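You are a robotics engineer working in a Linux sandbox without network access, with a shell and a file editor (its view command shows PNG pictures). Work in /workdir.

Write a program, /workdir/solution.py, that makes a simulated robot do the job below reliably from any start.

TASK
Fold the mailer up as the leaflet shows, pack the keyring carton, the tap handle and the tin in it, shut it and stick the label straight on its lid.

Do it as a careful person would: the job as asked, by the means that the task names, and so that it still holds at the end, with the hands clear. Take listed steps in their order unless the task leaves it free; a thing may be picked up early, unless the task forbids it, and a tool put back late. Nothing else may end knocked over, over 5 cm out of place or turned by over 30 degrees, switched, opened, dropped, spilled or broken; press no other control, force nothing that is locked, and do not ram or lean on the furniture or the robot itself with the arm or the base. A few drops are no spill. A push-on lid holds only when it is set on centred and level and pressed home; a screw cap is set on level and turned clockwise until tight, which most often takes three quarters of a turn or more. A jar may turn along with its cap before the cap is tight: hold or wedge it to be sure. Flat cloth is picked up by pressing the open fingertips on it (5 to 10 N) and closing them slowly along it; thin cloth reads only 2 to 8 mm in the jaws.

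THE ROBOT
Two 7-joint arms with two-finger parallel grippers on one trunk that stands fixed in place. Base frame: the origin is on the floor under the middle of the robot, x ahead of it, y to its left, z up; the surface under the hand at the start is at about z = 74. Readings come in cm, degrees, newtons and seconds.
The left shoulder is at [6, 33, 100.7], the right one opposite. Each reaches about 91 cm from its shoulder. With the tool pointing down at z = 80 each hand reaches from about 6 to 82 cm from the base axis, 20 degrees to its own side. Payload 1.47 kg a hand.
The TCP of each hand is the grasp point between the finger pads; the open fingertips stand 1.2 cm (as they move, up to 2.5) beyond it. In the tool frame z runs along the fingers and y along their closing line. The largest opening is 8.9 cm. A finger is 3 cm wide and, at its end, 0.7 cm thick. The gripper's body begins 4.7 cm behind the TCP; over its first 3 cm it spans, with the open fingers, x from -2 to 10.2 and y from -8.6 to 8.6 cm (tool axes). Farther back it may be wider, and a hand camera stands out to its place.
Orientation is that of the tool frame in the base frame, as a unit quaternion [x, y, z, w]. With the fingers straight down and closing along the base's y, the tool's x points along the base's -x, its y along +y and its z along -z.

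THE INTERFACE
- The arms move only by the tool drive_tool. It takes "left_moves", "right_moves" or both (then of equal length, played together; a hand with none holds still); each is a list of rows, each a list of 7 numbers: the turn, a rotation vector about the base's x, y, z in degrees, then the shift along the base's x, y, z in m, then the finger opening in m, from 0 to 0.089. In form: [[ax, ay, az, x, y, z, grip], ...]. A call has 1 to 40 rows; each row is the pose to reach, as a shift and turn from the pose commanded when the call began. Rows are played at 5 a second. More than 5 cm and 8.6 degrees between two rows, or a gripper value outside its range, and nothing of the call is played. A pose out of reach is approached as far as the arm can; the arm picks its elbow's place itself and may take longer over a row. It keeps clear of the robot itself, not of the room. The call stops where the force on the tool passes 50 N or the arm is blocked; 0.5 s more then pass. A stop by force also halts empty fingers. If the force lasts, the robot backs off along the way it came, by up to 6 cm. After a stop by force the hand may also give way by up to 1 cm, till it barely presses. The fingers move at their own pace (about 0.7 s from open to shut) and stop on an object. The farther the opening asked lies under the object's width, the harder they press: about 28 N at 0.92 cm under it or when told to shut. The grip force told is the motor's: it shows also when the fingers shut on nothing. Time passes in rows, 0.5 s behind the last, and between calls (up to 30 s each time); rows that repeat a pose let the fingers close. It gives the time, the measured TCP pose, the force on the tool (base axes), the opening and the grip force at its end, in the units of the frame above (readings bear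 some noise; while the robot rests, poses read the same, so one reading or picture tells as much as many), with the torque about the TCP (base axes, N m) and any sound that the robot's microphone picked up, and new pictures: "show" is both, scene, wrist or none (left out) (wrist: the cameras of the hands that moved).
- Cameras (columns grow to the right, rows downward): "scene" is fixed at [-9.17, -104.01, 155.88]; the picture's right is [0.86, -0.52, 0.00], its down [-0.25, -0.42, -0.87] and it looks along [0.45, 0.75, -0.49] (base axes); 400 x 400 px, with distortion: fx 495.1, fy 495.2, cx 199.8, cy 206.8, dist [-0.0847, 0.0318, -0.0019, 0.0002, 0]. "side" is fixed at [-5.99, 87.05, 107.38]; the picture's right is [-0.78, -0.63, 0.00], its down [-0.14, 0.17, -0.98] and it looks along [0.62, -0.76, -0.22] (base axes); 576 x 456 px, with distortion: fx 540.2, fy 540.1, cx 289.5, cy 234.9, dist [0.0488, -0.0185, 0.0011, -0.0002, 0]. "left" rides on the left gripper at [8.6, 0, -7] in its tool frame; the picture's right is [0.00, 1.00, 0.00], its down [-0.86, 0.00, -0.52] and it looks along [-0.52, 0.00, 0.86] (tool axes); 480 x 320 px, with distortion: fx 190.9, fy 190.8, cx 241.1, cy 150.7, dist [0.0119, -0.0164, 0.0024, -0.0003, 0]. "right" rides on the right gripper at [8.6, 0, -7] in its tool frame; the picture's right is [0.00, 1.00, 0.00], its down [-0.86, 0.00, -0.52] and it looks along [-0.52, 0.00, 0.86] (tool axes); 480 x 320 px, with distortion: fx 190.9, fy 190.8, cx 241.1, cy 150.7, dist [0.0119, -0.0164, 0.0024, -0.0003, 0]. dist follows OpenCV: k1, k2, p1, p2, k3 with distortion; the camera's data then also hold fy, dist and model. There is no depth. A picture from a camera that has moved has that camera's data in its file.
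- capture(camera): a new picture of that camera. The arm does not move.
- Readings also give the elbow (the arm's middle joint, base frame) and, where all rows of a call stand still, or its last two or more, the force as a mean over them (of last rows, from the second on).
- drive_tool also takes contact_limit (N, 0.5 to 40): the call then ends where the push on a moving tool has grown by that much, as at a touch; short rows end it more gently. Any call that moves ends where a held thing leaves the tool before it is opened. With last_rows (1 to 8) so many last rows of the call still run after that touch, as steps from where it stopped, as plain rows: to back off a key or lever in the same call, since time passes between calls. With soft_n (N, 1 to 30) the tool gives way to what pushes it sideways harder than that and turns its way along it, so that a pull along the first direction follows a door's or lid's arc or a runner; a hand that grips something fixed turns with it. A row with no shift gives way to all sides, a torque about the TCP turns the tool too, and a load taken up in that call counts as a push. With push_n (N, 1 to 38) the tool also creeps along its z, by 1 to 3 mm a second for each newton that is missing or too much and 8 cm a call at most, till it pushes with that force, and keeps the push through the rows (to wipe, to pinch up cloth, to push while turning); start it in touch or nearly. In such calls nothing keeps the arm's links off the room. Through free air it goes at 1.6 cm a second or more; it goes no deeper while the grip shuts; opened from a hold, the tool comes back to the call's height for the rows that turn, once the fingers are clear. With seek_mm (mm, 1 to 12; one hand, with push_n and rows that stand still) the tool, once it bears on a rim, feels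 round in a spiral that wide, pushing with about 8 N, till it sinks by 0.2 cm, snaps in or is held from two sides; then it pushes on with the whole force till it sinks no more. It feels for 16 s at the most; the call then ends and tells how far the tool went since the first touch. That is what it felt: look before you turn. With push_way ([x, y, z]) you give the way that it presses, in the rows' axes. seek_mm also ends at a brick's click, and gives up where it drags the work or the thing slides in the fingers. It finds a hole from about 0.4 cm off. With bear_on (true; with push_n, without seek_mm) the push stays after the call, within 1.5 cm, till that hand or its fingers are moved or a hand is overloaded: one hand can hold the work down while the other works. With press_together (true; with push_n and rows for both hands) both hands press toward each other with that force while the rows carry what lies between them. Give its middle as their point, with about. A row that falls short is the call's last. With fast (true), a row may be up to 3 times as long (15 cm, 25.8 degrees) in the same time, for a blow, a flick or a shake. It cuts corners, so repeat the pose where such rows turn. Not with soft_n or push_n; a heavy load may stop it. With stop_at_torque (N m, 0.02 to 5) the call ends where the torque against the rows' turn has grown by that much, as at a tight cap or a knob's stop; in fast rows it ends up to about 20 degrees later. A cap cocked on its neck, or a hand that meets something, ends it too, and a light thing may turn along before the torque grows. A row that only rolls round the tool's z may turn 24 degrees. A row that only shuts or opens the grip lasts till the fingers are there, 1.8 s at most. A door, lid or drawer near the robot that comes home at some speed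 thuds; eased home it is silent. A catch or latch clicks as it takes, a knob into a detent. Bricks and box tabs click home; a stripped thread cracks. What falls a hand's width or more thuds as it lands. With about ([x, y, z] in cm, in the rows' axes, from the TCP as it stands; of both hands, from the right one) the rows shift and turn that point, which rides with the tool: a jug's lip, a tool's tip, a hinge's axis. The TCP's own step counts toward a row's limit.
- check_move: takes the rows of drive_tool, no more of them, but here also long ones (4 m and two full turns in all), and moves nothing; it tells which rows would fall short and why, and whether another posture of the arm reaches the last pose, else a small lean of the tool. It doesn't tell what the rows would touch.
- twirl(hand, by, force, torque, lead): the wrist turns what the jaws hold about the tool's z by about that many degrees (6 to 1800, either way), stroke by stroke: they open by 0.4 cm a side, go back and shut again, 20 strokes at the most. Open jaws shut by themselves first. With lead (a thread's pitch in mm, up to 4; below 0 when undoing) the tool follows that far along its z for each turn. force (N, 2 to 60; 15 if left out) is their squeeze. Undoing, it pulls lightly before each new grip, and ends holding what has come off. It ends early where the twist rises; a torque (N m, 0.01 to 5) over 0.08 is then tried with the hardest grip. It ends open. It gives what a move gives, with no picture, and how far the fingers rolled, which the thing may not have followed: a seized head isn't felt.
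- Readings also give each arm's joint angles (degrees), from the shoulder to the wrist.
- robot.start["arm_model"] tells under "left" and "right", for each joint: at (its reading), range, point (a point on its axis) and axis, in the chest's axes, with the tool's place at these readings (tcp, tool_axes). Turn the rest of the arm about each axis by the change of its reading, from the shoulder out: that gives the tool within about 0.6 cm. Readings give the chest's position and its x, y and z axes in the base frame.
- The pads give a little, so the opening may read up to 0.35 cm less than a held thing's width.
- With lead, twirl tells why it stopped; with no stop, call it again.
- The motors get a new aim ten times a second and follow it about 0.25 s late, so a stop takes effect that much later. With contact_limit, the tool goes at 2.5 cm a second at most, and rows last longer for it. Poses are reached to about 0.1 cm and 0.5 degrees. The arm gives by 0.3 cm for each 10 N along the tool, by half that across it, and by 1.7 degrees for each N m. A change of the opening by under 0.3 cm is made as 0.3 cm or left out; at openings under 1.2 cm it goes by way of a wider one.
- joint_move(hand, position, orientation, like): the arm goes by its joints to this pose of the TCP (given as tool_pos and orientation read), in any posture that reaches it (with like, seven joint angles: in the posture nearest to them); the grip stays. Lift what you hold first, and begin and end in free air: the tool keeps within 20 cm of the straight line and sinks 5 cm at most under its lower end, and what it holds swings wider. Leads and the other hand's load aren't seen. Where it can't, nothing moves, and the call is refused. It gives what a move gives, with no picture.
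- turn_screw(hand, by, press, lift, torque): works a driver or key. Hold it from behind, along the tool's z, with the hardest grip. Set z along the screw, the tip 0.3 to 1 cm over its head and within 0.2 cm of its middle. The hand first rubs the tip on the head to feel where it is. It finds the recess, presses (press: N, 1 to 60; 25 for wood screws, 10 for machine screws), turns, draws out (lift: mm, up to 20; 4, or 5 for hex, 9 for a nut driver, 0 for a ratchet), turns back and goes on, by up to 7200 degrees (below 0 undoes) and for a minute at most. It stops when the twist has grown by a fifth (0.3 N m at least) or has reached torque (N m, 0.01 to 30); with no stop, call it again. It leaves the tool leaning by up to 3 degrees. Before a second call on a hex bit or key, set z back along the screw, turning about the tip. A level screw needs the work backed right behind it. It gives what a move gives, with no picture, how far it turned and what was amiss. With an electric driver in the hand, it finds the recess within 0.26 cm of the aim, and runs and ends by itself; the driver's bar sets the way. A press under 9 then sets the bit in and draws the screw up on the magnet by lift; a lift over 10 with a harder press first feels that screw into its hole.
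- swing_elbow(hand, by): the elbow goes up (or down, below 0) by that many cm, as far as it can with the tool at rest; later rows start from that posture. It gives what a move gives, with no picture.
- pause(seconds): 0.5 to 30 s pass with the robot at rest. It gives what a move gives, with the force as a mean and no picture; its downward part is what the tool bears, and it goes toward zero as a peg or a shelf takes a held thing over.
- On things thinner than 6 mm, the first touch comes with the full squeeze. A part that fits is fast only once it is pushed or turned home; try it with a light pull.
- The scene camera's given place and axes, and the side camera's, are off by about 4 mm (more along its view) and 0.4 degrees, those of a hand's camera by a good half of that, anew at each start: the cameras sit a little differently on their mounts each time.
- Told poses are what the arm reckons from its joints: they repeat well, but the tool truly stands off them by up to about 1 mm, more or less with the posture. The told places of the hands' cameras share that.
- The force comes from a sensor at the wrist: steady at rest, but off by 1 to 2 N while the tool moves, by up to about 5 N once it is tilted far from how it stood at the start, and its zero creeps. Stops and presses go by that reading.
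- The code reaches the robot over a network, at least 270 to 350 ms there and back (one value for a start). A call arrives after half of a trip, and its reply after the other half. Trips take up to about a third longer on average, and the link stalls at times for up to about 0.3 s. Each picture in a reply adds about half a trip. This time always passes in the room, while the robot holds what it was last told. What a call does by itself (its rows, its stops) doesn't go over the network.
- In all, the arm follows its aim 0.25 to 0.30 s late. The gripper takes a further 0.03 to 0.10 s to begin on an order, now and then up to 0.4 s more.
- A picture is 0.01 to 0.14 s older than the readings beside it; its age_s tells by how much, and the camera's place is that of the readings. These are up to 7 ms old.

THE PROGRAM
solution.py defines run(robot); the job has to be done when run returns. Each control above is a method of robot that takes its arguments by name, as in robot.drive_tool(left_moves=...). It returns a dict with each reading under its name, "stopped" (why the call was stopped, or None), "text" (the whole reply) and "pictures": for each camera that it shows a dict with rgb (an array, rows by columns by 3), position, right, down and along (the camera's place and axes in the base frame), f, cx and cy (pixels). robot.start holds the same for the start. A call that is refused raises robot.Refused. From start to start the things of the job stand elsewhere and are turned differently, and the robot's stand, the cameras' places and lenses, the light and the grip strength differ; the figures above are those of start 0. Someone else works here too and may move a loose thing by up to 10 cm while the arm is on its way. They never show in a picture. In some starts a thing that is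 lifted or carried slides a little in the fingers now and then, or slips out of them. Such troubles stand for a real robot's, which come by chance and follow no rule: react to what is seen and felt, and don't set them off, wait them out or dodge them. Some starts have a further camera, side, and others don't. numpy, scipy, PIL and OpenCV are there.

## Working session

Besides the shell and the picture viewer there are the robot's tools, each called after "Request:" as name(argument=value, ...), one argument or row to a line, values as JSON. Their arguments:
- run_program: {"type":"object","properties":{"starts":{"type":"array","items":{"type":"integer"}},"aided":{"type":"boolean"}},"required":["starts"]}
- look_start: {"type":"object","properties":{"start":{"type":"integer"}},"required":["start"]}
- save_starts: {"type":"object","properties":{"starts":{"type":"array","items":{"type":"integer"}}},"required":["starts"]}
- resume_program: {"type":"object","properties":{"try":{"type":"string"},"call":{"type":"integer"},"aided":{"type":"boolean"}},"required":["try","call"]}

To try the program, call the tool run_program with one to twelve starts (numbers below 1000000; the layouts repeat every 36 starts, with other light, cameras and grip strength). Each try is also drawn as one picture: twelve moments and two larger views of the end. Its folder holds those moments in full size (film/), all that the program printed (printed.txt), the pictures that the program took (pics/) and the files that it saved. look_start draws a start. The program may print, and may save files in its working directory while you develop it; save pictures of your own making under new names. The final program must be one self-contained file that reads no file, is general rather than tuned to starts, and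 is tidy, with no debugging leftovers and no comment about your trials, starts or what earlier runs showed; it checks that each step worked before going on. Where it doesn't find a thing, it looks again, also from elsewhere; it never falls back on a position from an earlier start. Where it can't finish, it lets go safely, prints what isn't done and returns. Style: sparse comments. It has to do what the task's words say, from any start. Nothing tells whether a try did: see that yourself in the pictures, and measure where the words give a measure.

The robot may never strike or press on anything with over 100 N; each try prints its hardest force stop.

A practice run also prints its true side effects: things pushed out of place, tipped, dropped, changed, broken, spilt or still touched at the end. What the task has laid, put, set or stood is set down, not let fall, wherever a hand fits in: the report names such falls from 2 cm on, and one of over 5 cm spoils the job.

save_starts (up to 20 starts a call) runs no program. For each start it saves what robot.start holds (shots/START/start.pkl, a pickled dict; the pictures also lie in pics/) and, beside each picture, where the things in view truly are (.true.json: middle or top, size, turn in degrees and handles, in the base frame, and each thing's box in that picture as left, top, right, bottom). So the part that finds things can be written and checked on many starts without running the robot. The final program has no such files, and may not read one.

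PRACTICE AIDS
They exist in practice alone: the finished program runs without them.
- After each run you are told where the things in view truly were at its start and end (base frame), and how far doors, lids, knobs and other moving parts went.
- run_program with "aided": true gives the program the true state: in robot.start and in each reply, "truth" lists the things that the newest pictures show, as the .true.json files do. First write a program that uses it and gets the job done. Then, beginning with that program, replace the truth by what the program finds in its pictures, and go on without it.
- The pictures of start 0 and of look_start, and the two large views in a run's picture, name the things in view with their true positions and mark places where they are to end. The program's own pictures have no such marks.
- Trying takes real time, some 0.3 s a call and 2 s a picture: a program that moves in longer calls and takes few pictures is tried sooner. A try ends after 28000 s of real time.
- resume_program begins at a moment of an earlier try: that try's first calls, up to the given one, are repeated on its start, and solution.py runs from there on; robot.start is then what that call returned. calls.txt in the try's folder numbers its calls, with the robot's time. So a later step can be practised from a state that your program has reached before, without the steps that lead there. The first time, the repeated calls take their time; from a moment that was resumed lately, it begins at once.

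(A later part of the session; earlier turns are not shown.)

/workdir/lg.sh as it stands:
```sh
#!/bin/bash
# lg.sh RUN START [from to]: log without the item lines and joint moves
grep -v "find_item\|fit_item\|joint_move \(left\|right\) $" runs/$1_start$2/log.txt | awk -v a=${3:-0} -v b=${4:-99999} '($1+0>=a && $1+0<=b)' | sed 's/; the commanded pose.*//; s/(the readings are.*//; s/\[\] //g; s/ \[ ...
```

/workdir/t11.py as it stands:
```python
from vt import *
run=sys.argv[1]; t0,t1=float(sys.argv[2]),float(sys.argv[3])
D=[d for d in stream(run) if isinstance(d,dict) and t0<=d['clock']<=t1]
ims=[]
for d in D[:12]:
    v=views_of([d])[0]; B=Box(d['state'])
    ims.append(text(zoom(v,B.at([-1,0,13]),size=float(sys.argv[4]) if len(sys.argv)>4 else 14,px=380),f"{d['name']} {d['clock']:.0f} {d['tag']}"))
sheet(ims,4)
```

View /tmp/m.png

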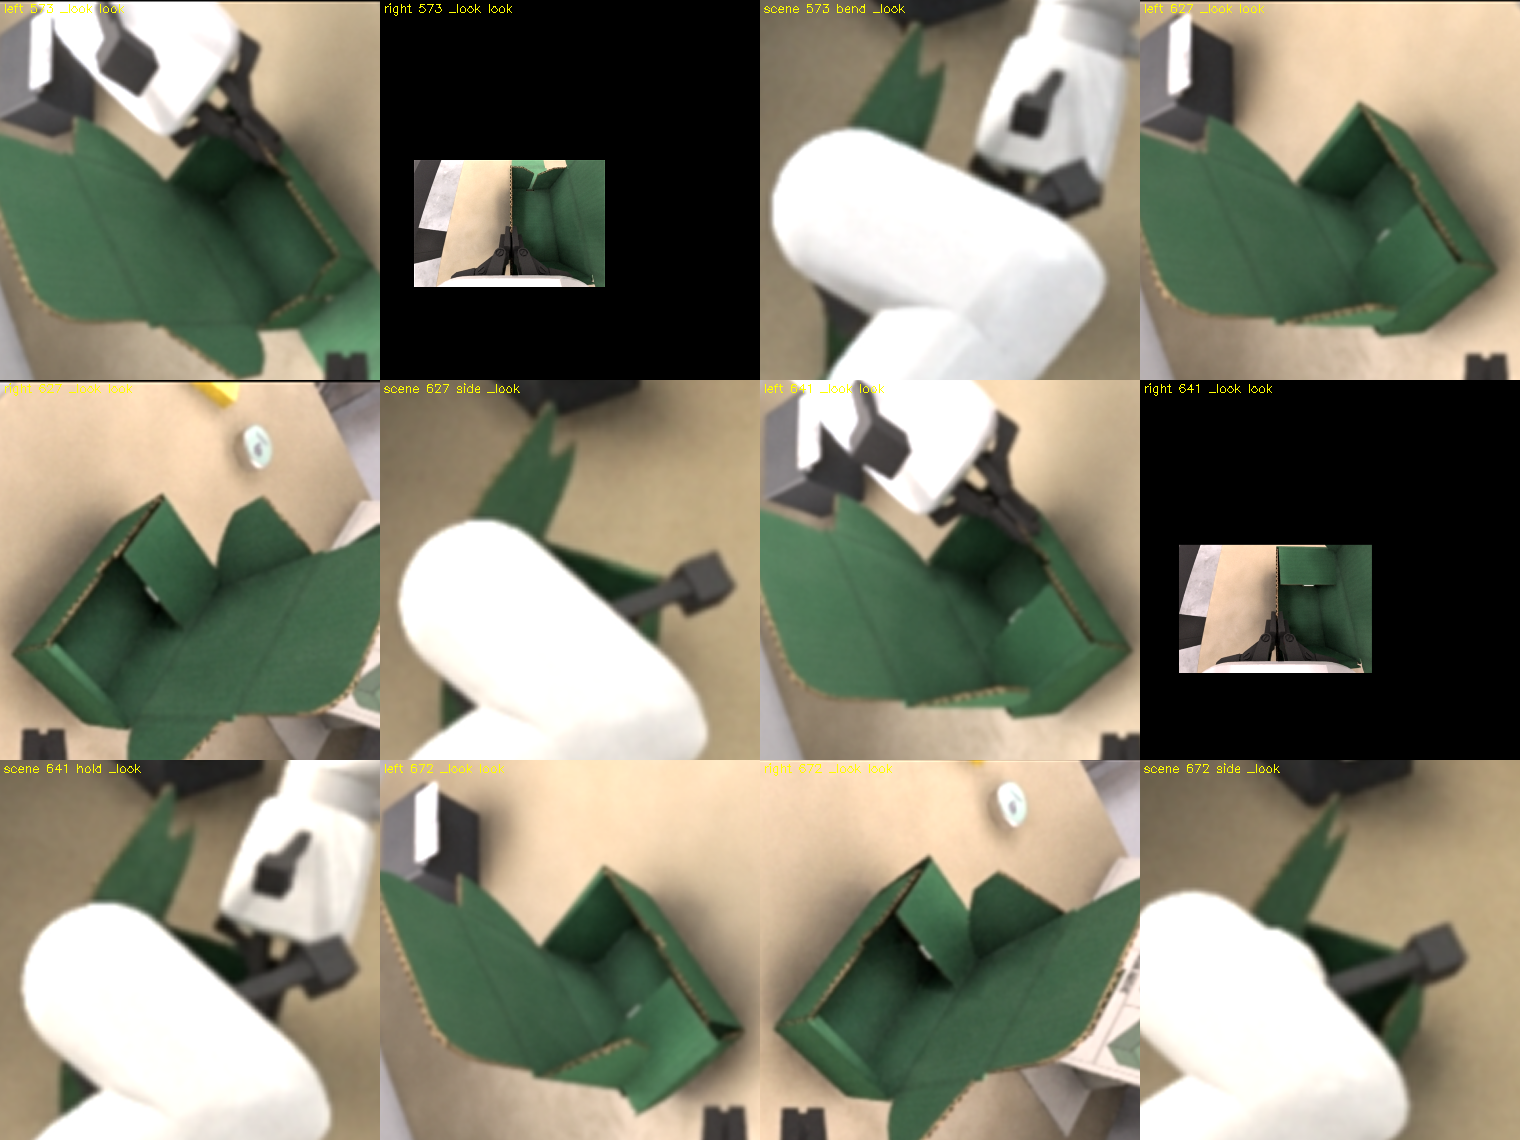

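```bash
cd /workdir; W=220 ./lg.sh 074 222 200 720 | cut -c1-200; grep -E "Trouble|STOP" runs/074_*/log.txt | grep -v "left the tool" | grep -vE "start22[24]" | cut -c1-220
```

```text
208   slide L 0,0,0 0,1,3 -2,2,9 -1,0,8 0,0,0
211 DRAG tin [67.25, 36.0]
214 DRAG tin [67.25, 36.0]
231   slide L 0,0,0 0,0,4 -1,1,7 0,-2,7 0,0,0
235 DRAG tap handle [47.75, 49.5]
238 DRAG tap handle [47.75, 49.5]
255   slide L 0,0,0 -1,0,5 -3,-1,9 -2,0,9 0,0,0
267 BLANK [48.1, 12.8, 6.5] err [-0.2, 0.0, 0.3]
280   hold_base R 0,0,0 -2,-2,10 -4,-5,24
280 LOOK @48.3,13.0,6 q0.98
306   lift_front L 0,0,0 0,0,0 -8,0,1 -7,-1,-1 -5,-3,-2 -7,-2,-2 -4,0,-2 0,0,0
308 LOOK @48.9,13.2,7 q0.98 FW=32
339   lift_back L 0,0,0 -1,0,3 6,1,2 5,2,0 3,3,0 5,3,0 2,0,1 0,0,0
342 LOOK @48.8,13.2,8 q0.96 BW=26
356   hold_side L 0,0,0 -1,0,14 -2,1,25g7.3
361 LOOK @48.8,13.1,8 q0.98
377   hold_side R 0,0,0 -4,-1,11 -7,-3,25g7.3
381 LOOK @48.8,13.1,8 q0.96
411   fold_back L 0,0,1 -1,3,19 0,0,0
414 LOOK @48.9,13.1,8 q0.94 BW=96 LBE=-41? RBE=-39
444   fold_back_ear L 0,0,0 -1,0,0 0,0,0
451 LOOK @49.1,13.1,8 q0.97 BW=80 LBE=85?
467   hold_side L 0,0,0 -3,1,18 -4,2,24
471 LOOK @49.1,13.2,8 q0.95
495   fold_back_ear R 0,0,0 -1,0,0 0,0,0
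503 LOOK @49.2,13.3,8 q0.95 BW=77 RBE=85?
518   square_back R 3,-1,1 0,0,0
521 LOOK @49.0,13.2,7 q0.94 BW=94
544   fold_front R -1,0,2 0,-1,0
547 LOOK @49.1,13.3,8 q0.87 err -0.4,0.1,-0.1 FW=73
565   hold_front L -1,1,5g0.3 -3,2,20g0.3
565 LOOK @49.1,13.4,8 q0.83 err -0.2,0.2,-0.2 FW=89
582   fold_front_ear R 0,0,0 1,0,0 0,0,0
584 LOOK @49.1,13.3,8 q0.82 RFE=86(92)
617   lift_side R 0,0,0 -1,-1,4 -2,-8,7 -1,-7,3 0,-5,0 -1,-5,0 1,-2,0 1,-2,1 0,-1,1
626   roll_side R 0,0,1 1,0,1 -1,-1,1 -3,-16,20g6.4
626   STOP stopped in row 4 (right hand):  at 57 N  [0.0, 0.0, 2.0] [1.0, -1.0, 1.0] [-9, 57, 71, 98, -66, 72, -108]
627 Trouble: stopped in row 4 (right hand): the force on the tool passed its limit at 57 N 
630   close_side R 1,-1,1g4.8
640 LOOK @49.8,14.3,8 q0.95 err -0.3,0.0,0.5 ROW=38 RWT=35(66) RIW=37(-2)
652   hold_front L -1,0,3g0.3 -3,3,17g0.3
652 LOOK @49.7,14.6,8 q0.80 err -0.2,0.2,-0.2 FW=88
680   roll_side R 0,-1,0 0,0,0 0,0,0 0,0,0 0,0,0
684 Trouble: the side is not between the fingers
686   close_side R 0,0,0 0,0,0 -1,-4,1g0.3
697 LOOK @50.2,14.7,6 q0.96 ROW=31 RWT=30(59) RIW=27(-4)
709   hold_front L 0,2,4g0.3 -3,2,18g0.3
709 LOOK @50.1,14.9,6 q0.79 FW=88
runs/074_start194/log.txt:114   STOP stopped in row 11 (left hand):  at 50 N  [-0.0, 0.0, 1.0] [-1.0, -0.0, 1.0] [14, 35, 20, 116, -50, 10, 40]
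runs/074_start194/log.txt:117 Trouble: stopped in row 11 (left hand): the force on the tool passed its limit at 50 N (the readings are from after the stop); the commanded pose is now the measured one
runs/074_start194/log.txt:213   STOP stopped in row 13 (left hand):  at 50 N  [-0.0, 0.0, 1.0] [-1.0, -1.0, 1.0] [-12, 39, 44, 119, -69, 22, 49]
runs/074_start194/log.txt:216 Trouble: stopped in row 13 (left hand): the force on the tool passed its limit at 50 N (the readings are from after the stop); the commanded pose is now the measured one
runs/074_start226/log.txt:45 Trouble: there was nothing to press on
runs/074_start231/log.txt:135   STOP stopped in row 17 (right hand):  at 50 N  [1.0, 0.0, 0.0] [0.0, 0.0, 0.0] [42, 29, -3, 125, 3, 3, -1]
runs/074_start231/log.txt:139 Trouble: stopped in row 17 (right hand): the force on the tool passed its limit at 50 N (the readings are from after the stop); the commanded pose is now the measured one
runs/074_start234/log.txt:733 Trouble: a finger came down on something by the tin
runs/074_start235/log.txt:128   STOP stopped in row 25 (left hand):  at 50 N  [0.0, 1.0, 1.0] [1.0, 1.0, 1.0] [-54, 35, 58, 136, -86, 19, 56]
runs/074_start235/log.txt:134 Trouble: stopped in row 25 (left hand): the force on the tool passed its limit at 50 N (the readings are from after the stop); the commanded pose is now the measured one
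```

```bash
cd /workdir; cat src/d_eyes.py | sed -n 1,260p
```

```text
from c_mailer import *


def block(x, y, z): return np.array([(a, b, c) for a in x for b in y for c in z], float)


def hand_solids(opening):
    """The gripper with its camera, as the corners of convex pieces in the tool's frame."""
    half, tip = opening / 2, tip_length(opening)
    parts = [block((-2.2, 3.9), (-5.5, 5.5), (-4.5, -7.5)), block((-5.9, 3.9), (-5.5, 5.5), (-7.5, -14)),
             block((3.9, 10.4), (-2.4, 2.4), (-6.3, -13))]
    for e in (1, -1):
        knuckle = block((-1.7, 1.7), (e * (half - 0.2), e * (half + 1.5)), (tip - 4.3,))
        parts.append(np.r_[knuckle, block((-1.7, 1.7), (e * (half - 0.2), e * (half + 0.9)), (tip + 0.15,))])
        parts.append(np.r_[knuckle, block((-2.1, 2.1), (0, e * (6.2 + 0.58 * half)), (tip - 6.3, -7))])
    return parts


def robot_solids(arms):
    solids = []
    for s in HAND:
        p, R = arms.pose(s)
        solids += [p + R.apply(part) for part in hand_solids(arms.opening(s))]
        joints = arms.chains[s].place(arms.joints(s))[2][0]
        bones = [joints[0] - 30 * UP, joints[0], joints[3], joints[5], joints[6] - R.apply([0, 0, 9]), p - R.apply([0, 0, 17])]
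        for a, b, r in zip(bones, bones[1:], (7, 7, 6, 5.5, 4.5)):
            ball = np.r_[block(*[(-r, r)] * 3) * 0.65, 1.1 * r * np.eye(3), -1.1 * r * np.eye(3)]
            solids += [np.r_[a + (b - a) * t + ball, a + (b - a) * (t + 0.25) + ball] for t in (0, 0.25, 0.5, 0.75)]
    return solids


def lookup(image, pixels, outside=0.0):
    shape, pixels = pixels.shape[:-1], pixels.reshape(-1, 2).astype(np.float32)
    padded = np.r_[pixels, np.zeros((1024 - len(pixels) % 1024, 2), np.float32)].reshape(-1, 1024, 2)
    values = cv2.remap(image, padded, None, cv2.INTER_LINEAR, borderValue=(outside,) * 4)
    return values.reshape(-1, *image.shape[2:])[:len(pixels)].reshape(shape + image.shape[2:])


def colour_cast(rgb):
    """How many pixels show the green card, and the gains that give it its true hue."""
    smooth = cv2.blur(rgb.astype(np.float32), (5, 5)) + 1
    r, g, b = np.moveaxis(np.log(smooth), -1, 0)
    card = cv2.erode(((2 * g - r - b > 0.4) & (g > np.maximum(r, b) + 0.05) & (g > 3.5)).astype(np.uint8), np.ones((9, 9))) > 0
    if card.sum() < 300:
        return 0, 1
    return card.sum(), (CARD_HUE / np.median(smooth[card] / smooth[card][:, 1:2], 0)).astype(np.float32)


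class View:
    """A picture. mount is the camera's error, shared by its pictures: a shift and a turn in its own axes."""

    def __init__(self, name, picture, mount, gains, solids):
        self.name, self.mount, self.eye = name, mount, np.array(picture['position'], float)
        self.axes = np.array([picture[k] for k in ('right', 'down', 'along')], float)
        self.focal, self.middle = np.array([picture['f'], picture.get('fy', picture['f'])]), np.array([picture['cx'], picture['cy']]) - 0.5
        self.scale = (max(self.eye[2] - TABLE, 20) / picture['f']) ** 2
        self.lens = picture.get('dist', np.zeros(5))
        self.rgb = cv2.GaussianBlur(picture['rgb'].astype(np.float32) * gains, (0, 0), 0.6)
        r, g, b = np.moveaxis(self.rgb, -1, 0)
        self.tint = g - r
        self.green = np.clip(np.minimum(g - r, 2 * (g - b)) / (g + r + 20) / 0.1 - 0.4, 0, 1)
        self.robot = np.full(r.shape, 1e3, np.float32)
        for depth, solid in sorted(((norm(solid - self.eye).min(), solid) for solid in solids), key=lambda d: -d[0]):
            if ((solid - self.eye) @ self.axes[2]).min() > 0.8:
                cv2.fillConvexPoly(self.robot, cv2.convexHull(np.round(self.project(solid)).astype(np.int32)), float(depth))
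        self.robot = cv2.erode(self.robot, np.ones((5, 5)))
        self.votes = (2 * self.green - 1) * (self.robot > 900)
        brown = cv2.morphologyEx((r - g) / (r + g + 20), cv2.MORPH_TOPHAT, np.ones((11, 11)))
        self.cuts = cv2.GaussianBlur(cv2.dilate(np.clip(brown / 0.1 - 0.5, 0, 1), np.ones((5, 5))), (0, 0), 1.2)

    def project(self, points, change=0):
        mount = self.mount + change
        d = ((points - self.eye) @ self.axes.T - mount[:3]) @ Rot.from_rotvec(np.radians(mount[3:])).as_matrix()
        x, y = (d[..., k] / np.maximum(d[..., 2], 0.1) for k in (0, 1))
        k1, k2, p1, p2, k3 = self.lens
        r2 = np.minimum(x * x + y * y, 2.6)
        bent = 1 + r2 * (k1 + r2 * (k2 + r2 * k3))
        x, y = np.clip(x, -9, 9), np.clip(y, -9, 9)
        return np.stack([x * bent + 2 * p1 * x * y + p2 * (r2 + 2 * x * x),
                         y * bent + 2 * p2 * x * y + p1 * (r2 + 2 * y * y)], -1) * self.focal + self.middle

    def silhouette(self, faces):
        pixels, mask = np.round(16 * self.project(np.concatenate(faces))).astype(np.int32), np.zeros(self.green.shape, np.uint8)
        for face in np.split(pixels, np.cumsum([len(face) for face in faces[:-1]])):
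            cv2.fillPoly(mask, [face], 1, shift=4)
        return mask

    def shows(self, points):
        pixels = self.project(points)
        inside = ((pixels > 2) & (pixels < np.array(self.robot.shape[::-1]) - 3)).all(-1)
        return inside & (lookup(self.robot, pixels) > norm(points - self.eye) + 2)

    def across(self, points, along, outward):
        """The pixels of edge points, and the outward direction across the edge in the picture."""
        pixels = self.project(points)
        normal = (self.project(points + 0.1 * along) - pixels)[:, ::-1] * [1, -1]
        normal *= np.sign(np.sum(normal * (self.project(points + 0.1 * outward) - pixels), 1))[:, None]
        return pixels, normal / np.maximum(norm(normal), 1e-9)[:, None]

    def steps(self, image, inside, pixels, normal, reach):
        """Where within reach the image falls most steeply going outward, and by how much."""
        way = np.arange(-reach - 2, reach + 2.01, 0.5)
        line = pixels[:, None] + way[:, None] * normal[:, None]
        values, held = lookup(image, line), lookup(inside, line)
        fall = values[:, :-4] - values[:, 4:]
        a, b, c = fall[:, :-2], fall[:, 1:-1], fall[:, 2:]
        peak = np.maximum(b, 0) * (b >= a) * (b >= c) * (held[:, :-6] > 0.5)
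        place = way[3:-3] + 0.25 * (c - a) / np.maximum(2 * b - a - c, 1e-3)
        best = np.arange(len(peak)), (peak * np.exp(-0.5 * (way[3:-3] / reach) ** 2)).argmax(1)
        return np.clip(place[best], -reach - 1, reach + 1), peak[best]


def refine(views, edges, chosen, contrast, start, spread, reaches, calibrate=False):
    """Fits a shape's state to the edges in the views; with calibrate, the cameras' mounts too.

    Returns the state, its standard errors and the share of the edge points that were found in their place.
    """
    free, state = np.flatnonzero(spread), start.astype(float)
    mounts = {view.name: view.mount for view in views} if calibrate else {}
    prior = 1 / np.concatenate([spread[free]] + [np.repeat([0.22, 0.22] if name in HAND.values() else [0.5, 0.4], 3) for name in mounts])
    for reach in reaches:
        normal_matrix, found = np.diag(prior ** 2), []
        gradient = prior ** 2 * np.concatenate([(start - state)[free]] + [-mount for mount in mounts.values()])
        for view in views:
            points, along, outward = edges(state, view.eye)
            keep = chosen(state, view.eye) & view.shows(points)
            if keep.sum() < 5:
                continue
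            points = points[keep]
            pixels, normal = view.across(points, along[keep], outward[keep])
            span = max(1.5, round(2 * reach * view.focal[0] / np.median(norm(points - view.eye))) / 2)
            miss, fall = view.steps(*contrast(view), pixels, normal, span)
            moved = [view.project(edges(state + 0.01 * np.eye(len(state))[k], view.eye)[0][keep]) for k in free]
            moved += [view.project(points, 0.01 * (name == view.name) * row) for name in mounts for row in np.eye(6)]
            J = np.sum((np.array(moved) - pixels) * normal, 2).T / 0.01
            slack = max(0.6, span / 3)
            weight = np.clip(fall / 12 - 0.4, 0, 1) / (1 + (miss / slack) ** 2) / (4 * slack ** 2)
            normal_matrix += J.T @ (weight[:, None] * J)
            gradient += J.T @ (weight * miss)
            found += list((fall > 6) & (np.abs(miss) < 1.3))
        change = np.linalg.solve(normal_matrix, gradient)
        state[free] += change[:len(free)]
        for mount, part in zip(mounts.values(), change[len(free):].reshape(-1, 6)):
            mount += part
    errors = np.zeros(len(state))
    errors[free] = np.sqrt(np.diag(np.linalg.inv(normal_matrix)))[:len(free)]
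    return state, errors, np.mean(found) if len(found) > 20 else 0


@dataclass(eq=False)
class Item:
    name: str
    outline: list
    width: float
    squeeze: float
    thick: float
    period: int  # the turn after which it looks the same
    hue: tuple
    pitch: int  # of the hand that holds it
    u: float  # its place and turn in the box
    turn: int


CARTON = Item('keyring carton', rectangle(-4.25, 4.25, -2.5, 2.5), 5.0, 1, 1.7, 180, (0, 3, 1.5), 8, 0.45, 0)
TIN = Item('tin', [2.7 * ray(a) for a in range(0, 360, 15)], 5.4, 1, 1.8, 0, (-6, -3, 0), 8, -0.3, 0)
HANDLE = Item('tap handle', mirrored([(-6.45, 0.85), (-4.3, 0.85), (-4.3, 1.05), (6.45, 1.45)]), 2.6, 1.6, 1.8, 360, (8, 0, 0), 0, -0.5, 90)
ITEMS = CARTON, TIN, HANDLE
LABEL, LABEL_Z = rectangle(-2.2, 2.2, -4.45, 4.45), TABLE + 7.55
FEEDER = rectangle(0.2, 12, -6, 6)
CARD_HUE = np.array([0.67, 1, 0.74])
HUES = np.array([[1, 0, 1 / 3], [-1, 1, 1 / 3], [0, -1, 1 / 3]])


def around(point, radius, cell): return Plan(point[:2] - radius, (2 * radius, 2 * radius), cell)
def placed(outline, frame): return frame.at(np.c_[outline, np.zeros(len(outline))])[:, :2]


def match(plan, layers, yaws, z):
    """The frame at which the sum over the layers (image, outlines, from gap, to gap) of the image's mean in that band is highest."""
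    best = -np.inf, None
    radius = plan.cell * np.ceil(max(norm(np.concatenate(outlines)).max() + far for _, outlines, _, far in layers) / plan.cell + 1)
    patch = Plan((-radius, -radius), (2 * radius + 1e-6,) * 2, plan.cell)
    for yaw in yaws:
        score = 0
        for image, outlines, near, far in layers:
            gaps = patch.gaps([placed(outline, Frame((0, 0), yaw)) for outline in outlines])
            band = ((gaps > near) & (gaps <= far)).astype(np.float32)
            score = score + cv2.filter2D(image.astype(np.float32), -1, band / band.sum(), borderType=cv2.BORDER_REPLICATE)
        if score.max() > best[0]:
            best = score.max(), Frame(plan.corner + plan.cell * np.array(np.unravel_index(score.argmax(), score.shape)), yaw, z)
    return best


def whiteness(view):
    white = cv2.morphologyEx(view.rgb.min(2), cv2.MORPH_CLOSE, np.ones((5, 5)))
    return white, np.ones_like(white)


class Eyes:
    def __init__(self, arms):
        self.arms, self.mailer, self.mounts = arms, Mailer(), {}
        self.casts = {name: colour_cast(picture['rgb']) for name, picture in arms.robot.start['pictures'].items()}

    def take(self, name):
        return self.view(name, self.arms.robot.capture(camera=name)['pictures'][name])

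    def view(self, name, picture):
        self.casts[name] = max(colour_cast(picture['rgb']), self.casts.get(name, (0, 1)), key=lambda cast: cast[0])
        return View(name, picture, self.mounts.setdefault(name, np.zeros(6)), self.casts[name][1], robot_solids(self.arms))

    def search(self, views, state, span, yaws):
        """The mailer's state with the place and yaw, among those near, at which its outline has green within and none without."""
        steps = np.arange(-span, span + 0.1, 1.2)
        shifts = np.array([(x, y, 0) for x in steps for y in steps])
        best = -np.inf, state
        for yaw in yaws:
            trial, score = np.r_[state[:2], yaw, state[3:]], np.zeros(len(shifts))
            for view in views:
                keep = np.flatnonzero(self.mailer.telling(trial, view.eye)[0])[::3]
                points, _, outward = (part[keep] for part in self.mailer.edges(trial, view.eye))
                inner, outer = (lookup(view.green, view.project(points + gap * outward + shifts[:, None])) for gap in (-1.1, 1.1))
                score += (inner - outer).sum(1)
            if score.max() > best[0]:
                best = score.max(), trial + np.pad(shifts[score.argmax()], (0, len(state) - 3))
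        return best[1]

    def fit(self, views, state, spread, reaches=(1.2, 0.8, 0.5, 0.3, 0.3), calibrate=False):
        return refine(views, self.mailer.edges, lambda *at: np.any(self.mailer.telling(*at), 0),
                      lambda view: (view.tint, view.green), state, spread, reaches, calibrate)

    def agreement(self, views, state):
        """How well a state explains the green in the views, and the brown cut edges on it; about in cm2."""
        faces, score = self.mailer.faces(state), 0
        for view in views:
            mask = view.silhouette(faces)
            score += cv2.mean(view.votes, mask)[0] * cv2.countNonZero(mask) * view.scale
            points = self.mailer.edges(state, view.eye)[0]
            points = points[self.mailer.telling(state, view.eye)[1] & view.shows(points)]
            score += np.sum(lookup(view.cuts, view.project(points)) - 0.3) if len(points) else 0
        return score

    def quality(self, views, state):
        """How much greener the views are just within the state's silhouette than just outside it; 1 at best."""
        faces, bands = self.mailer.faces(state), ([0], [0])
        for view in views:
            mask = view.silhouette(faces) * 2.0 - 1
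            for band, side in zip(bands, (1, -1)):
                depth = cv2.distanceTransform((side * mask > 0).astype(np.uint8), cv2.DIST_L2, 3)
                band += list(view.green[(depth > 2) & (depth < 7) & (view.robot > 900)])
        return np.mean(bands[0]) - np.mean(bands[1])

    def scan(self, views, state, before, names):
        """Tries each of the named creases at all angles; without a sign to the contrary it stays as it was before."""
        for name in names:
            angles = np.r_[before[SLOT[name]], state[SLOT[name]], np.arange(-45, 81 if name == 'flap' else 111, 5)]
            trials = np.tile(state, (len(angles), 1))
            trials[:, SLOT[name]] = angles
            scores = [self.agreement(views, trial) for trial in trials]
            state = trials[np.argmax(scores - 0.02 * np.abs(trials[:, SLOT[name]] - before[SLOT[name]]))]
        return state
```

```bash
cd /workdir; cat src/d_eyes.py | sed -n 260,402p; W=220 ./lg.sh 074 222 617 640 | cut -c1-250; python3 t11.py 074_start222 580 700
```

```text
        return state

    def track(self, views, before, expected):
        """The mailer's state after a move that should have brought creases to the expected angles, or None."""
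        guess = before.copy()
        guess[[SLOT[name] for name in expected]] = list(expected.values())
        tray = min(guess[SLOT['inner', s]] for s in HAND) > 70
        doubt = np.array([1.5, 1.5, 5] + [8 if name in expected else 1 if tray and name in WALLS else 3 for name in CREASES])

        def best(states): return max(states, key=partial(self.agreement, views))
        def fitted(state): return self.fit(views, state, doubt, (1.5, 1, 0.6, 0.4, 0.3))[0]
        starts, names = [guess, before][:1 + bool(expected)], list(expected)
        for _ in range(2):
            state = fitted(self.scan(views, best(map(fitted, starts)), before, names))
            if self.quality(views, state) > 0.55:
                return state
            starts = [self.search(views, start, 12, start[2] + np.arange(-40, 41, 5)) for start in starts] + [state]
            names += [name for name in ('back', 'lid', 'front') if name not in names]

    def green_map(self, views, plan):
        """Where the table is green in the pictures that show it."""
        points = plan.points(TABLE)
        shown = [view.shows(points) for view in views]
        return sum(lookup(view.green, view.project(points)) * k for view, k in zip(views, shown)) > 0.6 * sum(shown)

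    def find_blank(self, views):
        """The flat blank's state, or None."""
        plan = Plan((15, -60), (80, 120), 0.5)
        green = cv2.morphologyEx(self.green_map(views, plan).astype(np.uint8), cv2.MORPH_OPEN, np.ones((9, 9)))
        count, _, stats, middles = cv2.connectedComponentsWithStats(green)
        if count < 2:
            return None
        middle = plan.corner + plan.cell * middles[1 + stats[1:, cv2.CC_STAT_AREA].argmax()][::-1]
        state = self.search(views[-2:], np.r_[middle, np.zeros(1 + len(CREASES))], 9.6, range(0, 360, 6))
        state, _, found = self.fit(views, state, np.r_[3, 3, 6, np.zeros(len(CREASES))], (2, 1.5, 1, 0.5, 0.3, 0.3), True)
        return state if found > 0.6 else None

    def table_edge(self, views):
        """The x at which the warm colour of the table begins."""
        plan, rise = Plan((15, -45), (45, 90), 0.25), 0
        points = plan.points(TABLE)
        for view in views:
            pixels = view.project(points)
            r, _, b = np.moveaxis(lookup(view.rgb, pixels), -1, 0)
            warm, clear = (r - b) / (r + b + 30), view.shows(points) & (lookup(view.green, pixels) < 0.1)
            rise = rise + (np.clip(warm[4:] - warm[:-4], -0.08, 0.08) * (clear[4:] & clear[:-4])).sum(1)
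        return plan.corner[0] + plan.cell * (2 + np.convolve(rise, np.ones(3), 'same').argmax())

    def table_end(self, view, edge):
        """The y up to which the table is seen to go on to the left."""
        plan = Plan((edge - 10, 25), (40, 55), 0.5)
        points = plan.points(TABLE)
        r, _, b = np.moveaxis(lookup(view.rgb, view.project(points)), -1, 0)
        warm, shown, (x, y, _) = (r - b) / (r + b + 30), view.shows(points), np.moveaxis(points, -1, 0)
        floor, table = np.median(warm[shown & (x < edge - 2)]), np.percentile(warm[shown & (x > edge + 1) & (y < 45)], 65)
        votes = np.where(warm > (floor + table) / 2, 2, -1) * (shown & (x > edge + 1) & (lookup(view.green, view.project(points)) < 0.1))
        return y[0, np.cumsum(votes.sum(0)).argmax()]

    def table_colour(self, view, edge):
        points = Plan((edge + 2, -55), (38, 110), 1.0).points(TABLE)
        pixels = view.project(points[view.shows(points)])
        colours = np.log(lookup(view.rgb, pixels[lookup(view.green, pixels) < 0.1]) + 10)
        if len(colours) < 50:
            return None
        warmth = colours[:, 0] - colours[:, 2]
        return np.median(colours[np.abs(warmth - np.percentile(warmth, 75)) < 0.1], 0)

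    def unlike_table(self, view, points, edge, cell):
        """How each point's colour differs from that of the table about it: in two hues and in brightness."""
        colour = self.table_colour(view, edge)
        if colour is None:
            return np.zeros(points.shape), np.zeros(points.shape[:2], bool)
        shown = view.shows(points)
        seen = lookup(view.rgb, view.project(points))
        glare = 8 * np.maximum(seen[..., 1:2] - 247, 0)
        off = (np.log(seen + glare + 10) - colour) @ HUES
        plain = (shown & (norm(off[..., :2] * [1.5, 1]) < 0.1) & (np.abs(off[..., 2]) < 0.6)).astype(float)
        def smooth(image): return cv2.GaussianBlur(image, (0, 0), 4 / cell)
        return off - smooth(off * plain[..., None]) / (smooth(plain)[..., None] + 0.01), shown

    def find_item(self, item, view, plan, edge, state, label, others=()):
        """(score, frame) of the place in the plan that looks most like the item."""
        points = plan.points(TABLE + 1.1)
        off, shown = self.unlike_table(view, points, edge, plan.cell)
        odd = np.clip(np.maximum(norm(off[..., :2] * [1.5, 1]) / 0.12, np.maximum(off[..., 2] / 0.14, -off[..., 2] / 0.5)) - 0.4, 0, 1)
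        hue = np.clip(off @ item.hue, 0, 1)
        card = np.isfinite(self.mailer.depths(state, view.eye, points[::2, ::2].reshape(-1, 3)).min(1))
        card = cv2.resize(card.reshape(points[::2, ::2].shape[:2]).astype(np.uint8), plan.shape[::-1]) > 0
        odd[card & (lookup(view.green, view.project(points)) > 0.2)] = 0
        shown &= (norm(points[..., :2] - label.at([5, 0, 0])[:2]) > 13) & (plan.gaps(others) > 0.5)
        layers = [(np.where(shown, odd * (0.6 + 0.4 * hue), 0.3), [item.outline], -9, 0), (-np.where(shown, odd, 0.3), [item.outline], 0.4, 1.7)]
        return match(plan, layers, np.arange(0, item.period or 1, 9), TABLE)

    def fit_item(self, item, view, frame, reach=1):
        """The item's frame, fitted to its silhouette, and the share of that which was found."""
        flat, outward = rim(item.outline, 0.35)

        def edges(state, eye):
            F = Frame(state[:2], state[2], frame.o[2])
            points, out = F.at(np.c_[flat, np.zeros(len(flat))]), F.R.apply(np.c_[outward, np.zeros(len(flat))])
            high = np.sum((eye - points) * out, 1) < 0
            return points + np.where(high, item.thick, 0)[:, None] * UP, np.cross(UP, out), out
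        start = np.r_[frame.o[:2], frame.yaw]
        points, _, out = edges(start, view.eye)
        ring = (points + 1.2 * out)[view.shows(points + 1.2 * out)]
        if len(ring) < 10:
            return frame, 0
        logs = np.log(view.rgb + 10)
        off = (logs - np.median(lookup(logs, view.project(ring)), 0)) @ HUES
        odd = np.minimum(np.maximum(norm(off[..., :2] * [1.5, 1]) / 0.12, off[..., 2] / 0.2), 2).astype(np.float32)
        state, _, found = refine([view], edges, lambda *_: True, lambda _: (25 * odd, odd), start, np.array([1.5, 1.5, 15 * bool(item.period)]), (reach, 0.7, 0.5, 0.3, 0.3))
        return Frame(state[:2], state[2], frame.o[2]), found

    def find_leaflet(self, view, plan, known):
        """The distance from the leaflet, which shows by the green of its pictures."""
        green = self.green_map([view], plan) & (plan.gaps(known) > 2.5)
        return plan.distances(cv2.morphologyEx(green.astype(np.uint8), cv2.MORPH_OPEN, np.ones((4, 4))) > 0) - 4

    def find_label(self, view, plan, edge):
        """(score, frame) of the label, white at the front of its dark grey feeder."""
        points = plan.points(LABEL_Z)
        colour = self.table_colour(view, edge)
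        if colour is None:
            return -np.inf, Frame(plan.corner, 0, LABEL_Z)
        below = view.eye + (points - view.eye) * (view.eye[2] - TABLE) / (view.eye[2] - LABEL_Z)
        pixels = view.project(points)
        shown = view.shows(points) & (below[..., 0] > edge - 1) & (lookup(view.green, pixels) < 0.3)
        r, _, b = np.moveaxis(np.log(lookup(view.rgb, pixels) + 10) - colour, -1, 0)
        dark = np.clip(-r / 0.4, 0, 1) * np.clip((b - r) / 0.15, 0, 1) * shown
        white = np.clip((np.log(lookup(whiteness(view)[0], pixels) + 10) - colour[2]) / 0.3, 0, 1) * shown
        layers = [(dark, [rectangle(2.8, 12, -6, 6)], -9, 0), (0.5 * white - 0.7 * dark * (1 - white), [LABEL], -9, 0), (-0.5 * dark, [FEEDER], 0.5, 3)]
        return match(plan, layers, range(-72, 73, 6), LABEL_Z)

    def fit_label(self, view, frame, reaches=(1, 0.7, 0.4, 0.25, 0.25)):
        """The label's frame, fitted to its edges, and the share of them that was found."""
        flat, outward = rim(LABEL, 0.3)
        keep = (flat[:, 0] < -0.6) | (flat[:, 0] > 1.1)
        def edges(state, _):
            F = Frame(state[:2], state[2], frame.o[2])
            out = F.R.apply(np.c_[outward, np.zeros(len(flat))])
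            return F.at(np.c_[flat, np.zeros(len(flat))]), np.cross(UP, out), out
        state, _, found = refine([view], edges, lambda *_: keep, whiteness, np.r_[frame.o[:2], frame.yaw], np.array([1.5, 1.5, 10]), reaches)
        return Frame(state[:2], state[2], frame.o[2]), found
617   lift_side R 0,0,0 -1,-1,4 -2,-8,7 -1,-7,3 0,-5,0 -1,-5,0 1,-2,0 1,-2,1 0,-1,1
626   roll_side R 0,0,1 1,0,1 -1,-1,1 -3,-16,20g6.4
626   STOP stopped in row 4 (right hand):  at 57 N  [0.0, 0.0, 2.0] [1.0, -1.0, 1.0] [-9, 57, 71, 98, -66, 72, -108]
627 Trouble: stopped in row 4 (right hand): the force on the tool passed its limit at 57 N 
630   close_side R 1,-1,1g4.8
640 LOOK @49.8,14.3,8 q0.95 err -0.3,0.0,0.5 ROW=38 RWT=35(66) RIW=37(-2)
```

View /tmp/m.png

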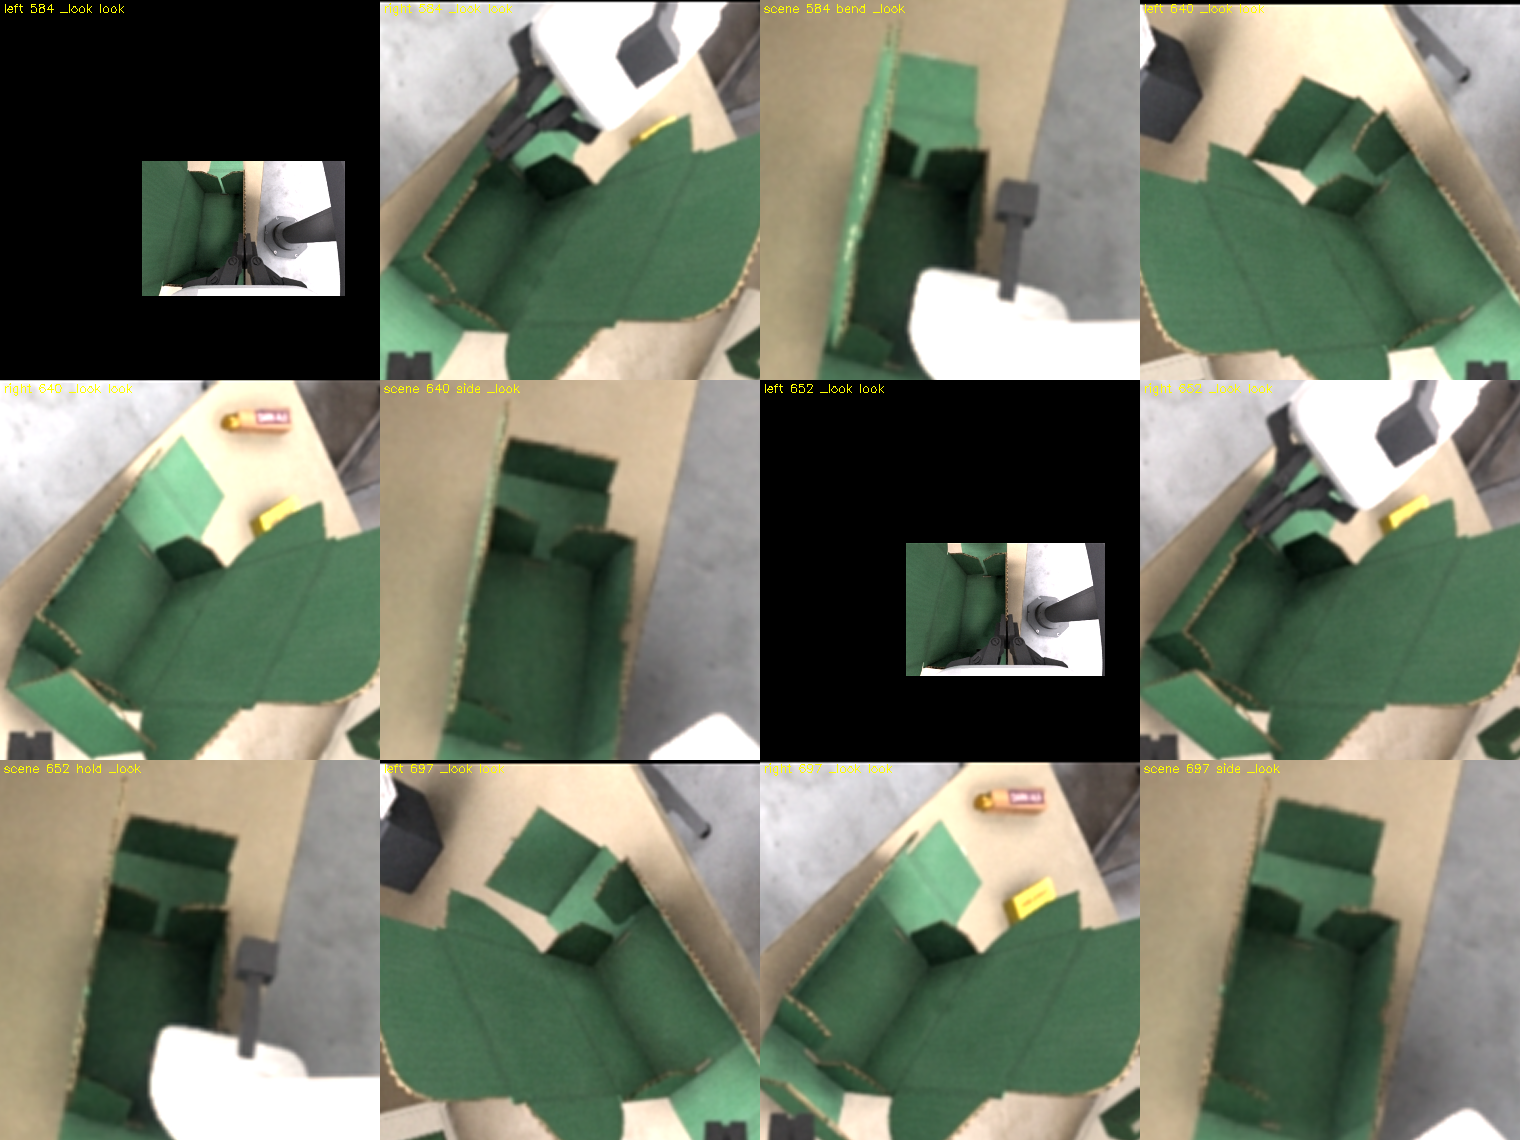

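```bash
cd /workdir; cat devtail.py; ls runs/074_start222; ls runs/074_start222/film
```

```text
import pickle, sys, traceback, time
_print=print
LOG=open('log.txt','a',buffering=1); SHOTS=[]; T={}; JOB=[]
def print(*a): _print(f"{JOB[0].arms.last['clock']:.0f}" if JOB else '',*a,file=LOG)
def shout(*a): print(*a); _print(*a)
NAMES={'front':'front wall','back':'back wall','lid':'lid','flap':'tuck flap'}
for _s in HAND:
    for _k,_n in (('outer','outer wall'),('top','wall top'),('inner','inner wall'),('front ear','front ear'),('back ear','back ear'),('wing','lid wing')): NAMES[_k,_s]=f'{HAND[_s]} {_n}'
def short(c): return ''.join(w[0] for w in NAMES[c].split()).upper()
def truth_of(r):
    t=r.get('truth') or []
    if isinstance(t,dict): t=t.get('things',t)
    return {x['name']:x for x in t}
def _take(self,name):
    A=self.arms; r=A.robot.capture(camera=name); pic=r['pictures'][name]; T.update(truth_of(r))
    d=dict(name=name,pic=pic,truth=truth_of(r),q={s:A.joints(s) for s in HAND},pose={s:(A.pose(s)[0],A.pose(s)[1].as_quat(),A.opening(s)) for s in HAND},
           tag=' '.join(f.name for f in traceback.extract_stack()[-3:-1]),clock=A.last['clock'],state=None if JOB[0].state is None else JOB[0].state.copy())
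    SHOTS.append(d)
    with open('shots.pkl','ab') as f: pickle.dump(d,f)
    return self.view(name,pic)
Eyes.take=_take
def true_state(state):
    st=state.copy(); known=[]
    for k,c in enumerate(CREASES):
        if 'mailer '+NAMES[c] in T: st[3+k]=T['mailer '+NAMES[c]]['now']; known.append(c)
    l,r,m=T.get('mailer left outer wall'),T.get('mailer right outer wall'),T.get('mailer')
    if l and r:
        a,b=np.array(l['pivot'][:2]),np.array(r['pivot'][:2]); st[:2]=(a+b)/2; st[2]+=wrap(bearing(a-b)-90-st[2])
    elif m: st[:2]=m['centre'][:2]; st[2]+=wrap(m['yaw']+90-st[2],180)
    if l or r or m: known.append('pose')
    return st,known
def note(*a):
    with open('shots.pkl','ab') as f: pickle.dump(a,f)
def _look(self,expected=None):
    expected=expected or {}; before=self.state.copy(); T.clear(); t0=time.process_time(); flush(); QUAL.clear()
    try: LOOK(self,expected)
    except Unfinished:
        if not T: raise
        print('LOST')
    t0=time.process_time()-t0
    if DEV.get('pics'):
        for name in ['scene'][:int(DEV['pics'])]: self.eyes.take(name)
    st,known=true_state(self.state); note('look',before,expected,st,known,self.state.copy()); save(self)
    out=[f'{short(c)}={self.state[3+k]:.0f}'+('?' if c not in known and T else f'({st[3+k]:.0f})' if abs(st[3+k]-self.state[3+k])>3 else '') for k,c in enumerate(CREASES) if c in expected or abs(st[3+k]-before[3+k])>7 or abs(st[3+k]-self.state[3+k])>7]
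    e=self.state[:3]-st[:3]
    print('LOOK @%.1f,%.1f,%.0f'%tuple(self.state[:3]),'q'+'/'.join(f'{q:.2f}' for q in QUAL),*(['err %.1f,%.1f,%.1f'%tuple(e)] if norm(e*[1,1,.2])>.25 else []),*(['tilt',T['mailer']['tilt']] if T.get('mailer',{}).get('tilt') else []),*out,*([f'cpu{t0:.0f}'] if t0>6 else []))
    if DEV.get('look','1')=='1':
        bad=np.abs(st-self.state)>np.r_[.6,.6,3,np.full(len(CREASES),12)]
        if bad.any(): print('  OVERRIDE',np.flatnonzero(bad).tolist()); self.state=np.where(bad,st,self.state)
QUAL=[]
def save(job):
    fr=lambda F: F and (F.o,F.yaw)
    with open('jobs.pkl','ab') as f: pickle.dump(dict(clock=job.arms.last['clock'],state=job.state,mounts=job.eyes.mounts,edge=job.edge,label=fr(job.label),locked=job.locked,
        items={i.name:fr(F) for i,F in job.items.items()},holds={s:h and (h[0].__name__,np.r_[h[1].o[:2],h[1].yaw]) for s,h in job.holds.items()},grips={s:job.arms.cmd[s][2] for s in HAND}),f)
def revive(robot,run):
    f=open(f'/workdir/runs/{run}/jobs.pkl','rb'); d=None
    while True:
        try: e=pickle.load(f)
        except EOFError: break
        if d is None or e['clock']<=robot.start['clock']+1: d=e
    job=Job(robot); fr=lambda x: x and Frame(x[0],x[1],x[0][2])
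    job.state,job.eyes.mounts,job.edge,job.label,job.locked,job.folding=d['state'],d['mounts'],d['edge'],fr(d['label']),d['locked'],True
    job.items={i:fr(d['items'][i.name]) for i in ITEMS if i.name in d['items']}
    job.holds={s:h and (globals()[h[0]],Box(np.r_[h[1],np.zeros(16)])) for s,h in d['holds'].items()}
    for c in job.arms.chains.values(): c.feeder=job.label.at([4.5,0,0])[:2]
    for s in HAND: job.arms.cmd[s]=(*job.arms.cmd[s][:2],d['grips'][s])
    return job
def ticket(tag):
    import os
    for k in range(999):
        try: os.makedirs(f'/tmp/tickets/{tag}_{k}'); return k
        except FileExistsError: pass
LOOK=Job.look; Job.look=_look
def watch(cls,name,after):
    f=getattr(cls,name)
    def g(self,*a,**k):
        r=f(self,*a,**k); o=after(self,r,*a,**k); return r if o is None else o
    setattr(cls,name,g)
watch(Eyes,'quality',lambda self,r,*a: QUAL.append(r))
def off(F,name,period,add=0):
    t=T.get(name)
    return f"off {F.o[0]-t['centre'][0]:.1f},{F.o[1]-t['centre'][1]:.1f},{wrap(F.yaw-t['yaw']-add,period or 1):.0f}" if t and F else ''
def _item(self,r,item,*a,**k):
    print(' ',sys._getframe(1).f_locals['f'].__name__,item.name,*(f'{x:.2f}' if not isinstance(x,Frame) else '@%.1f,%.1f,%.0f %s'%(*x.o[:2],x.yaw,off(x,item.name,item.period)) for x in r))
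    t=T.get(item.name)
    if t and DEV.get('items','1')=='1':
        F=[x for x in r if isinstance(x,Frame)][0]; G=Frame(t['centre'],t['yaw'],F.o[2])
        if norm(F.o-G.o)<1 and (r[0] is F or r[0]>0.45): return
        print('  OVERRIDE item')
        return (G,1) if r[0] is F else (1,G)
watch(Eyes,'find_item',_item); watch(Eyes,'fit_item',_item)
def _label(self,r,*a,**k): print('  label',*(f'{x:.2f}' if not isinstance(x,Frame) else '@%.1f,%.1f,%.0f %s'%(*x.o[:2],x.yaw,off(x,'label',180,90)) for x in r if x is not None))
watch(Eyes,'find_label',_label); watch(Eyes,'fit_label',_label)
FB=Job.find_blank
def _fb(self): T.clear(); FB(self)
Job.find_blank=_fb
def _blank(self,r,*a):
    print('BLANK',None if r is None else np.round(r[:3],1).tolist(),*([] if r is None or not T else ['err',np.round(r[:3]-true_state(r)[0][:3],1).tolist()]))
watch(Eyes,'find_blank',_blank)
watch(Job,'work_place',lambda self,r,*a: print('GOAL',r[0].tolist(),r[1],f'room {r[2]:.0f}','edge',self.edge))
watch(Layout,'next_drag',lambda self,r,*a: r and print('DRAG',r[0].name,r[1].tolist()))
SL=Job.slide
def _sl(self,poses,z,spots,force):
    if len(spots)>1: print('STROKE',np.round(poses[-1]-poses[0],1).tolist(),'from',np.round(poses[0],1).tolist())
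    SL(self,poses,z,spots,force)
Job.slide=_sl
watch(Job,'label_grasp',lambda self,r: print('GRASP',r))
GO=Arms.go; TOG=Arms.together; TRACE=[]
def _tog(self,rows,**k): return traced(self,list(rows)[0],lambda: TOG(self,rows,**k),len(rows)>1)
def _go(self,s,way,*a,**k): return traced(self,s,lambda: GO(self,s,way,*a,**k))
Arms.together=_tog
def traced(self,s,call,both=False):
    f=sys._getframe(2); who=f.f_code.co_name; heard=self.heard
    if who in ('pry','press'): who=f.f_back.f_code.co_name
    try: return call()
    finally:
        if who in STAGES:
            F=(JOB[0].box.R.inv().apply(self.force(s)) if JOB[0].state is not None else self.force(s))
            if not TRACE or TRACE[0]!=(who,s): flush(); TRACE.append((who,s))
            TRACE.append(','.join(f'{v:.0f}' for v in F).replace('-0','0')+('*' if self.heard!=heard else '')+(f'g{self.opening(s):.1f}' if abs(self.opening(s)-self.cmd[s][2])>0.25 else ''))
            if both: TRACE[-1]+='/'+','.join(f'{v:.0f}' for v in JOB[0].box.R.inv().apply(self.force(-s)))
            if DEV.get('snap') and who in DEV['snap'].split(','):
                for name in [HAND[s],HAND[-s]]:
                    keep=dict(T); T.clear(); JOB[0].eyes.take(name); st,known=true_state(JOB[0].state); T.clear(); T.update(keep)
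                    TRACE.append('['+' '.join(f'{short(c)}{st[3+k]:.0f}' for k,c in enumerate(CREASES) if c in known and abs(st[3+k]-JOB[0].state[3+k])>4)+']')
        else: flush()
def flush():
    if TRACE: print(' ',TRACE[0][0],'LR'[TRACE[0][1]<0],*TRACE[1:]); TRACE.clear()
Arms.go=_go
STAGES={n for n,f in list(globals().items()) if callable(f) and getattr(f,'__code__',None) and f.__code__.co_varnames[:1]==('A',)}
class Spy:
    def __init__(self,robot): self.r=robot; self.start=robot.start; self.Refused=robot.Refused
    def __getattr__(self,n): return getattr(self.r,n)
    def joint_move(self,**k):
        try: r=self.r.joint_move(**k); d=np.abs(np.array(r[k['hand']+'_joint angles'])-k['like']).max(); print('  joint_move',k['hand'],r['stopped'] or (f'off{d:.0f}' if d>6 else '')); return r
        except self.Refused as e: print('  joint_move refused',str(e)[:100]); raise
    def swing_elbow(self,**k):
        r=self.r.swing_elbow(**k); print('  swing',k['hand'],f"{k['by']:.0f}",r['stopped'] or ''); return r
    def drive_tool(self,**k):
        r=self.r.drive_tool(**k)
        if r['stopped'] and 'as much as was asked' not in r['stopped']: flush(); print('  STOP',r['stopped'].replace('the force on the tool passed its limit','').split('(the readings')[0].split('; the comm')[0][:150],*[np.round(r[h+'_ft_force']).tolist() for h in HAND.values()],*[np.round(r[h+'_joint angles']).astype(int).tolist() for h in HAND.values() if 'left the tool' not in r['stopped'] and h in r['stopped'][:40]])
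        for l in r['text'].split('\n'):
            if 'out of reach' in l: flush(); print('  SHORT',l[:150],{h:r[h+'_joint angles'] for h in HAND.values() if h+'_moves' in k})
        return r
INIT=Job.__init__
def _init(self,robot): INIT(self,robot); JOB.append(self)
Job.__init__=_init
RUN=run
def run(robot):
    if 'arm_model' not in robot.start: robot.start['arm_model']=pickle.load(open('/workdir/shots/0/start.pkl','rb'))['arm_model']
    try:
        if 'resume' in DEV: globals()['robot']=Spy(robot); exec(open('/workdir/'+DEV['resume']).read(),globals())
        else: RUN(Spy(robot))
    except Exception: print(traceback.format_exc())
    flush(); LOG.close(); _print(open('log.txt').read().strip().split('\n')[-1][:200])
calls.txt
film
film.png
jobs.pkl
log.txt
pics
printed.txt
shots.pkl
solution.py
00_0s.png
01_48s.png
02_98s.png
03_152s.png
04_238s.png
05_362s.png
06_501s.png
07_567s.png
08_655s.png
09_731s.png
10_807s.png
11_891s.png
```

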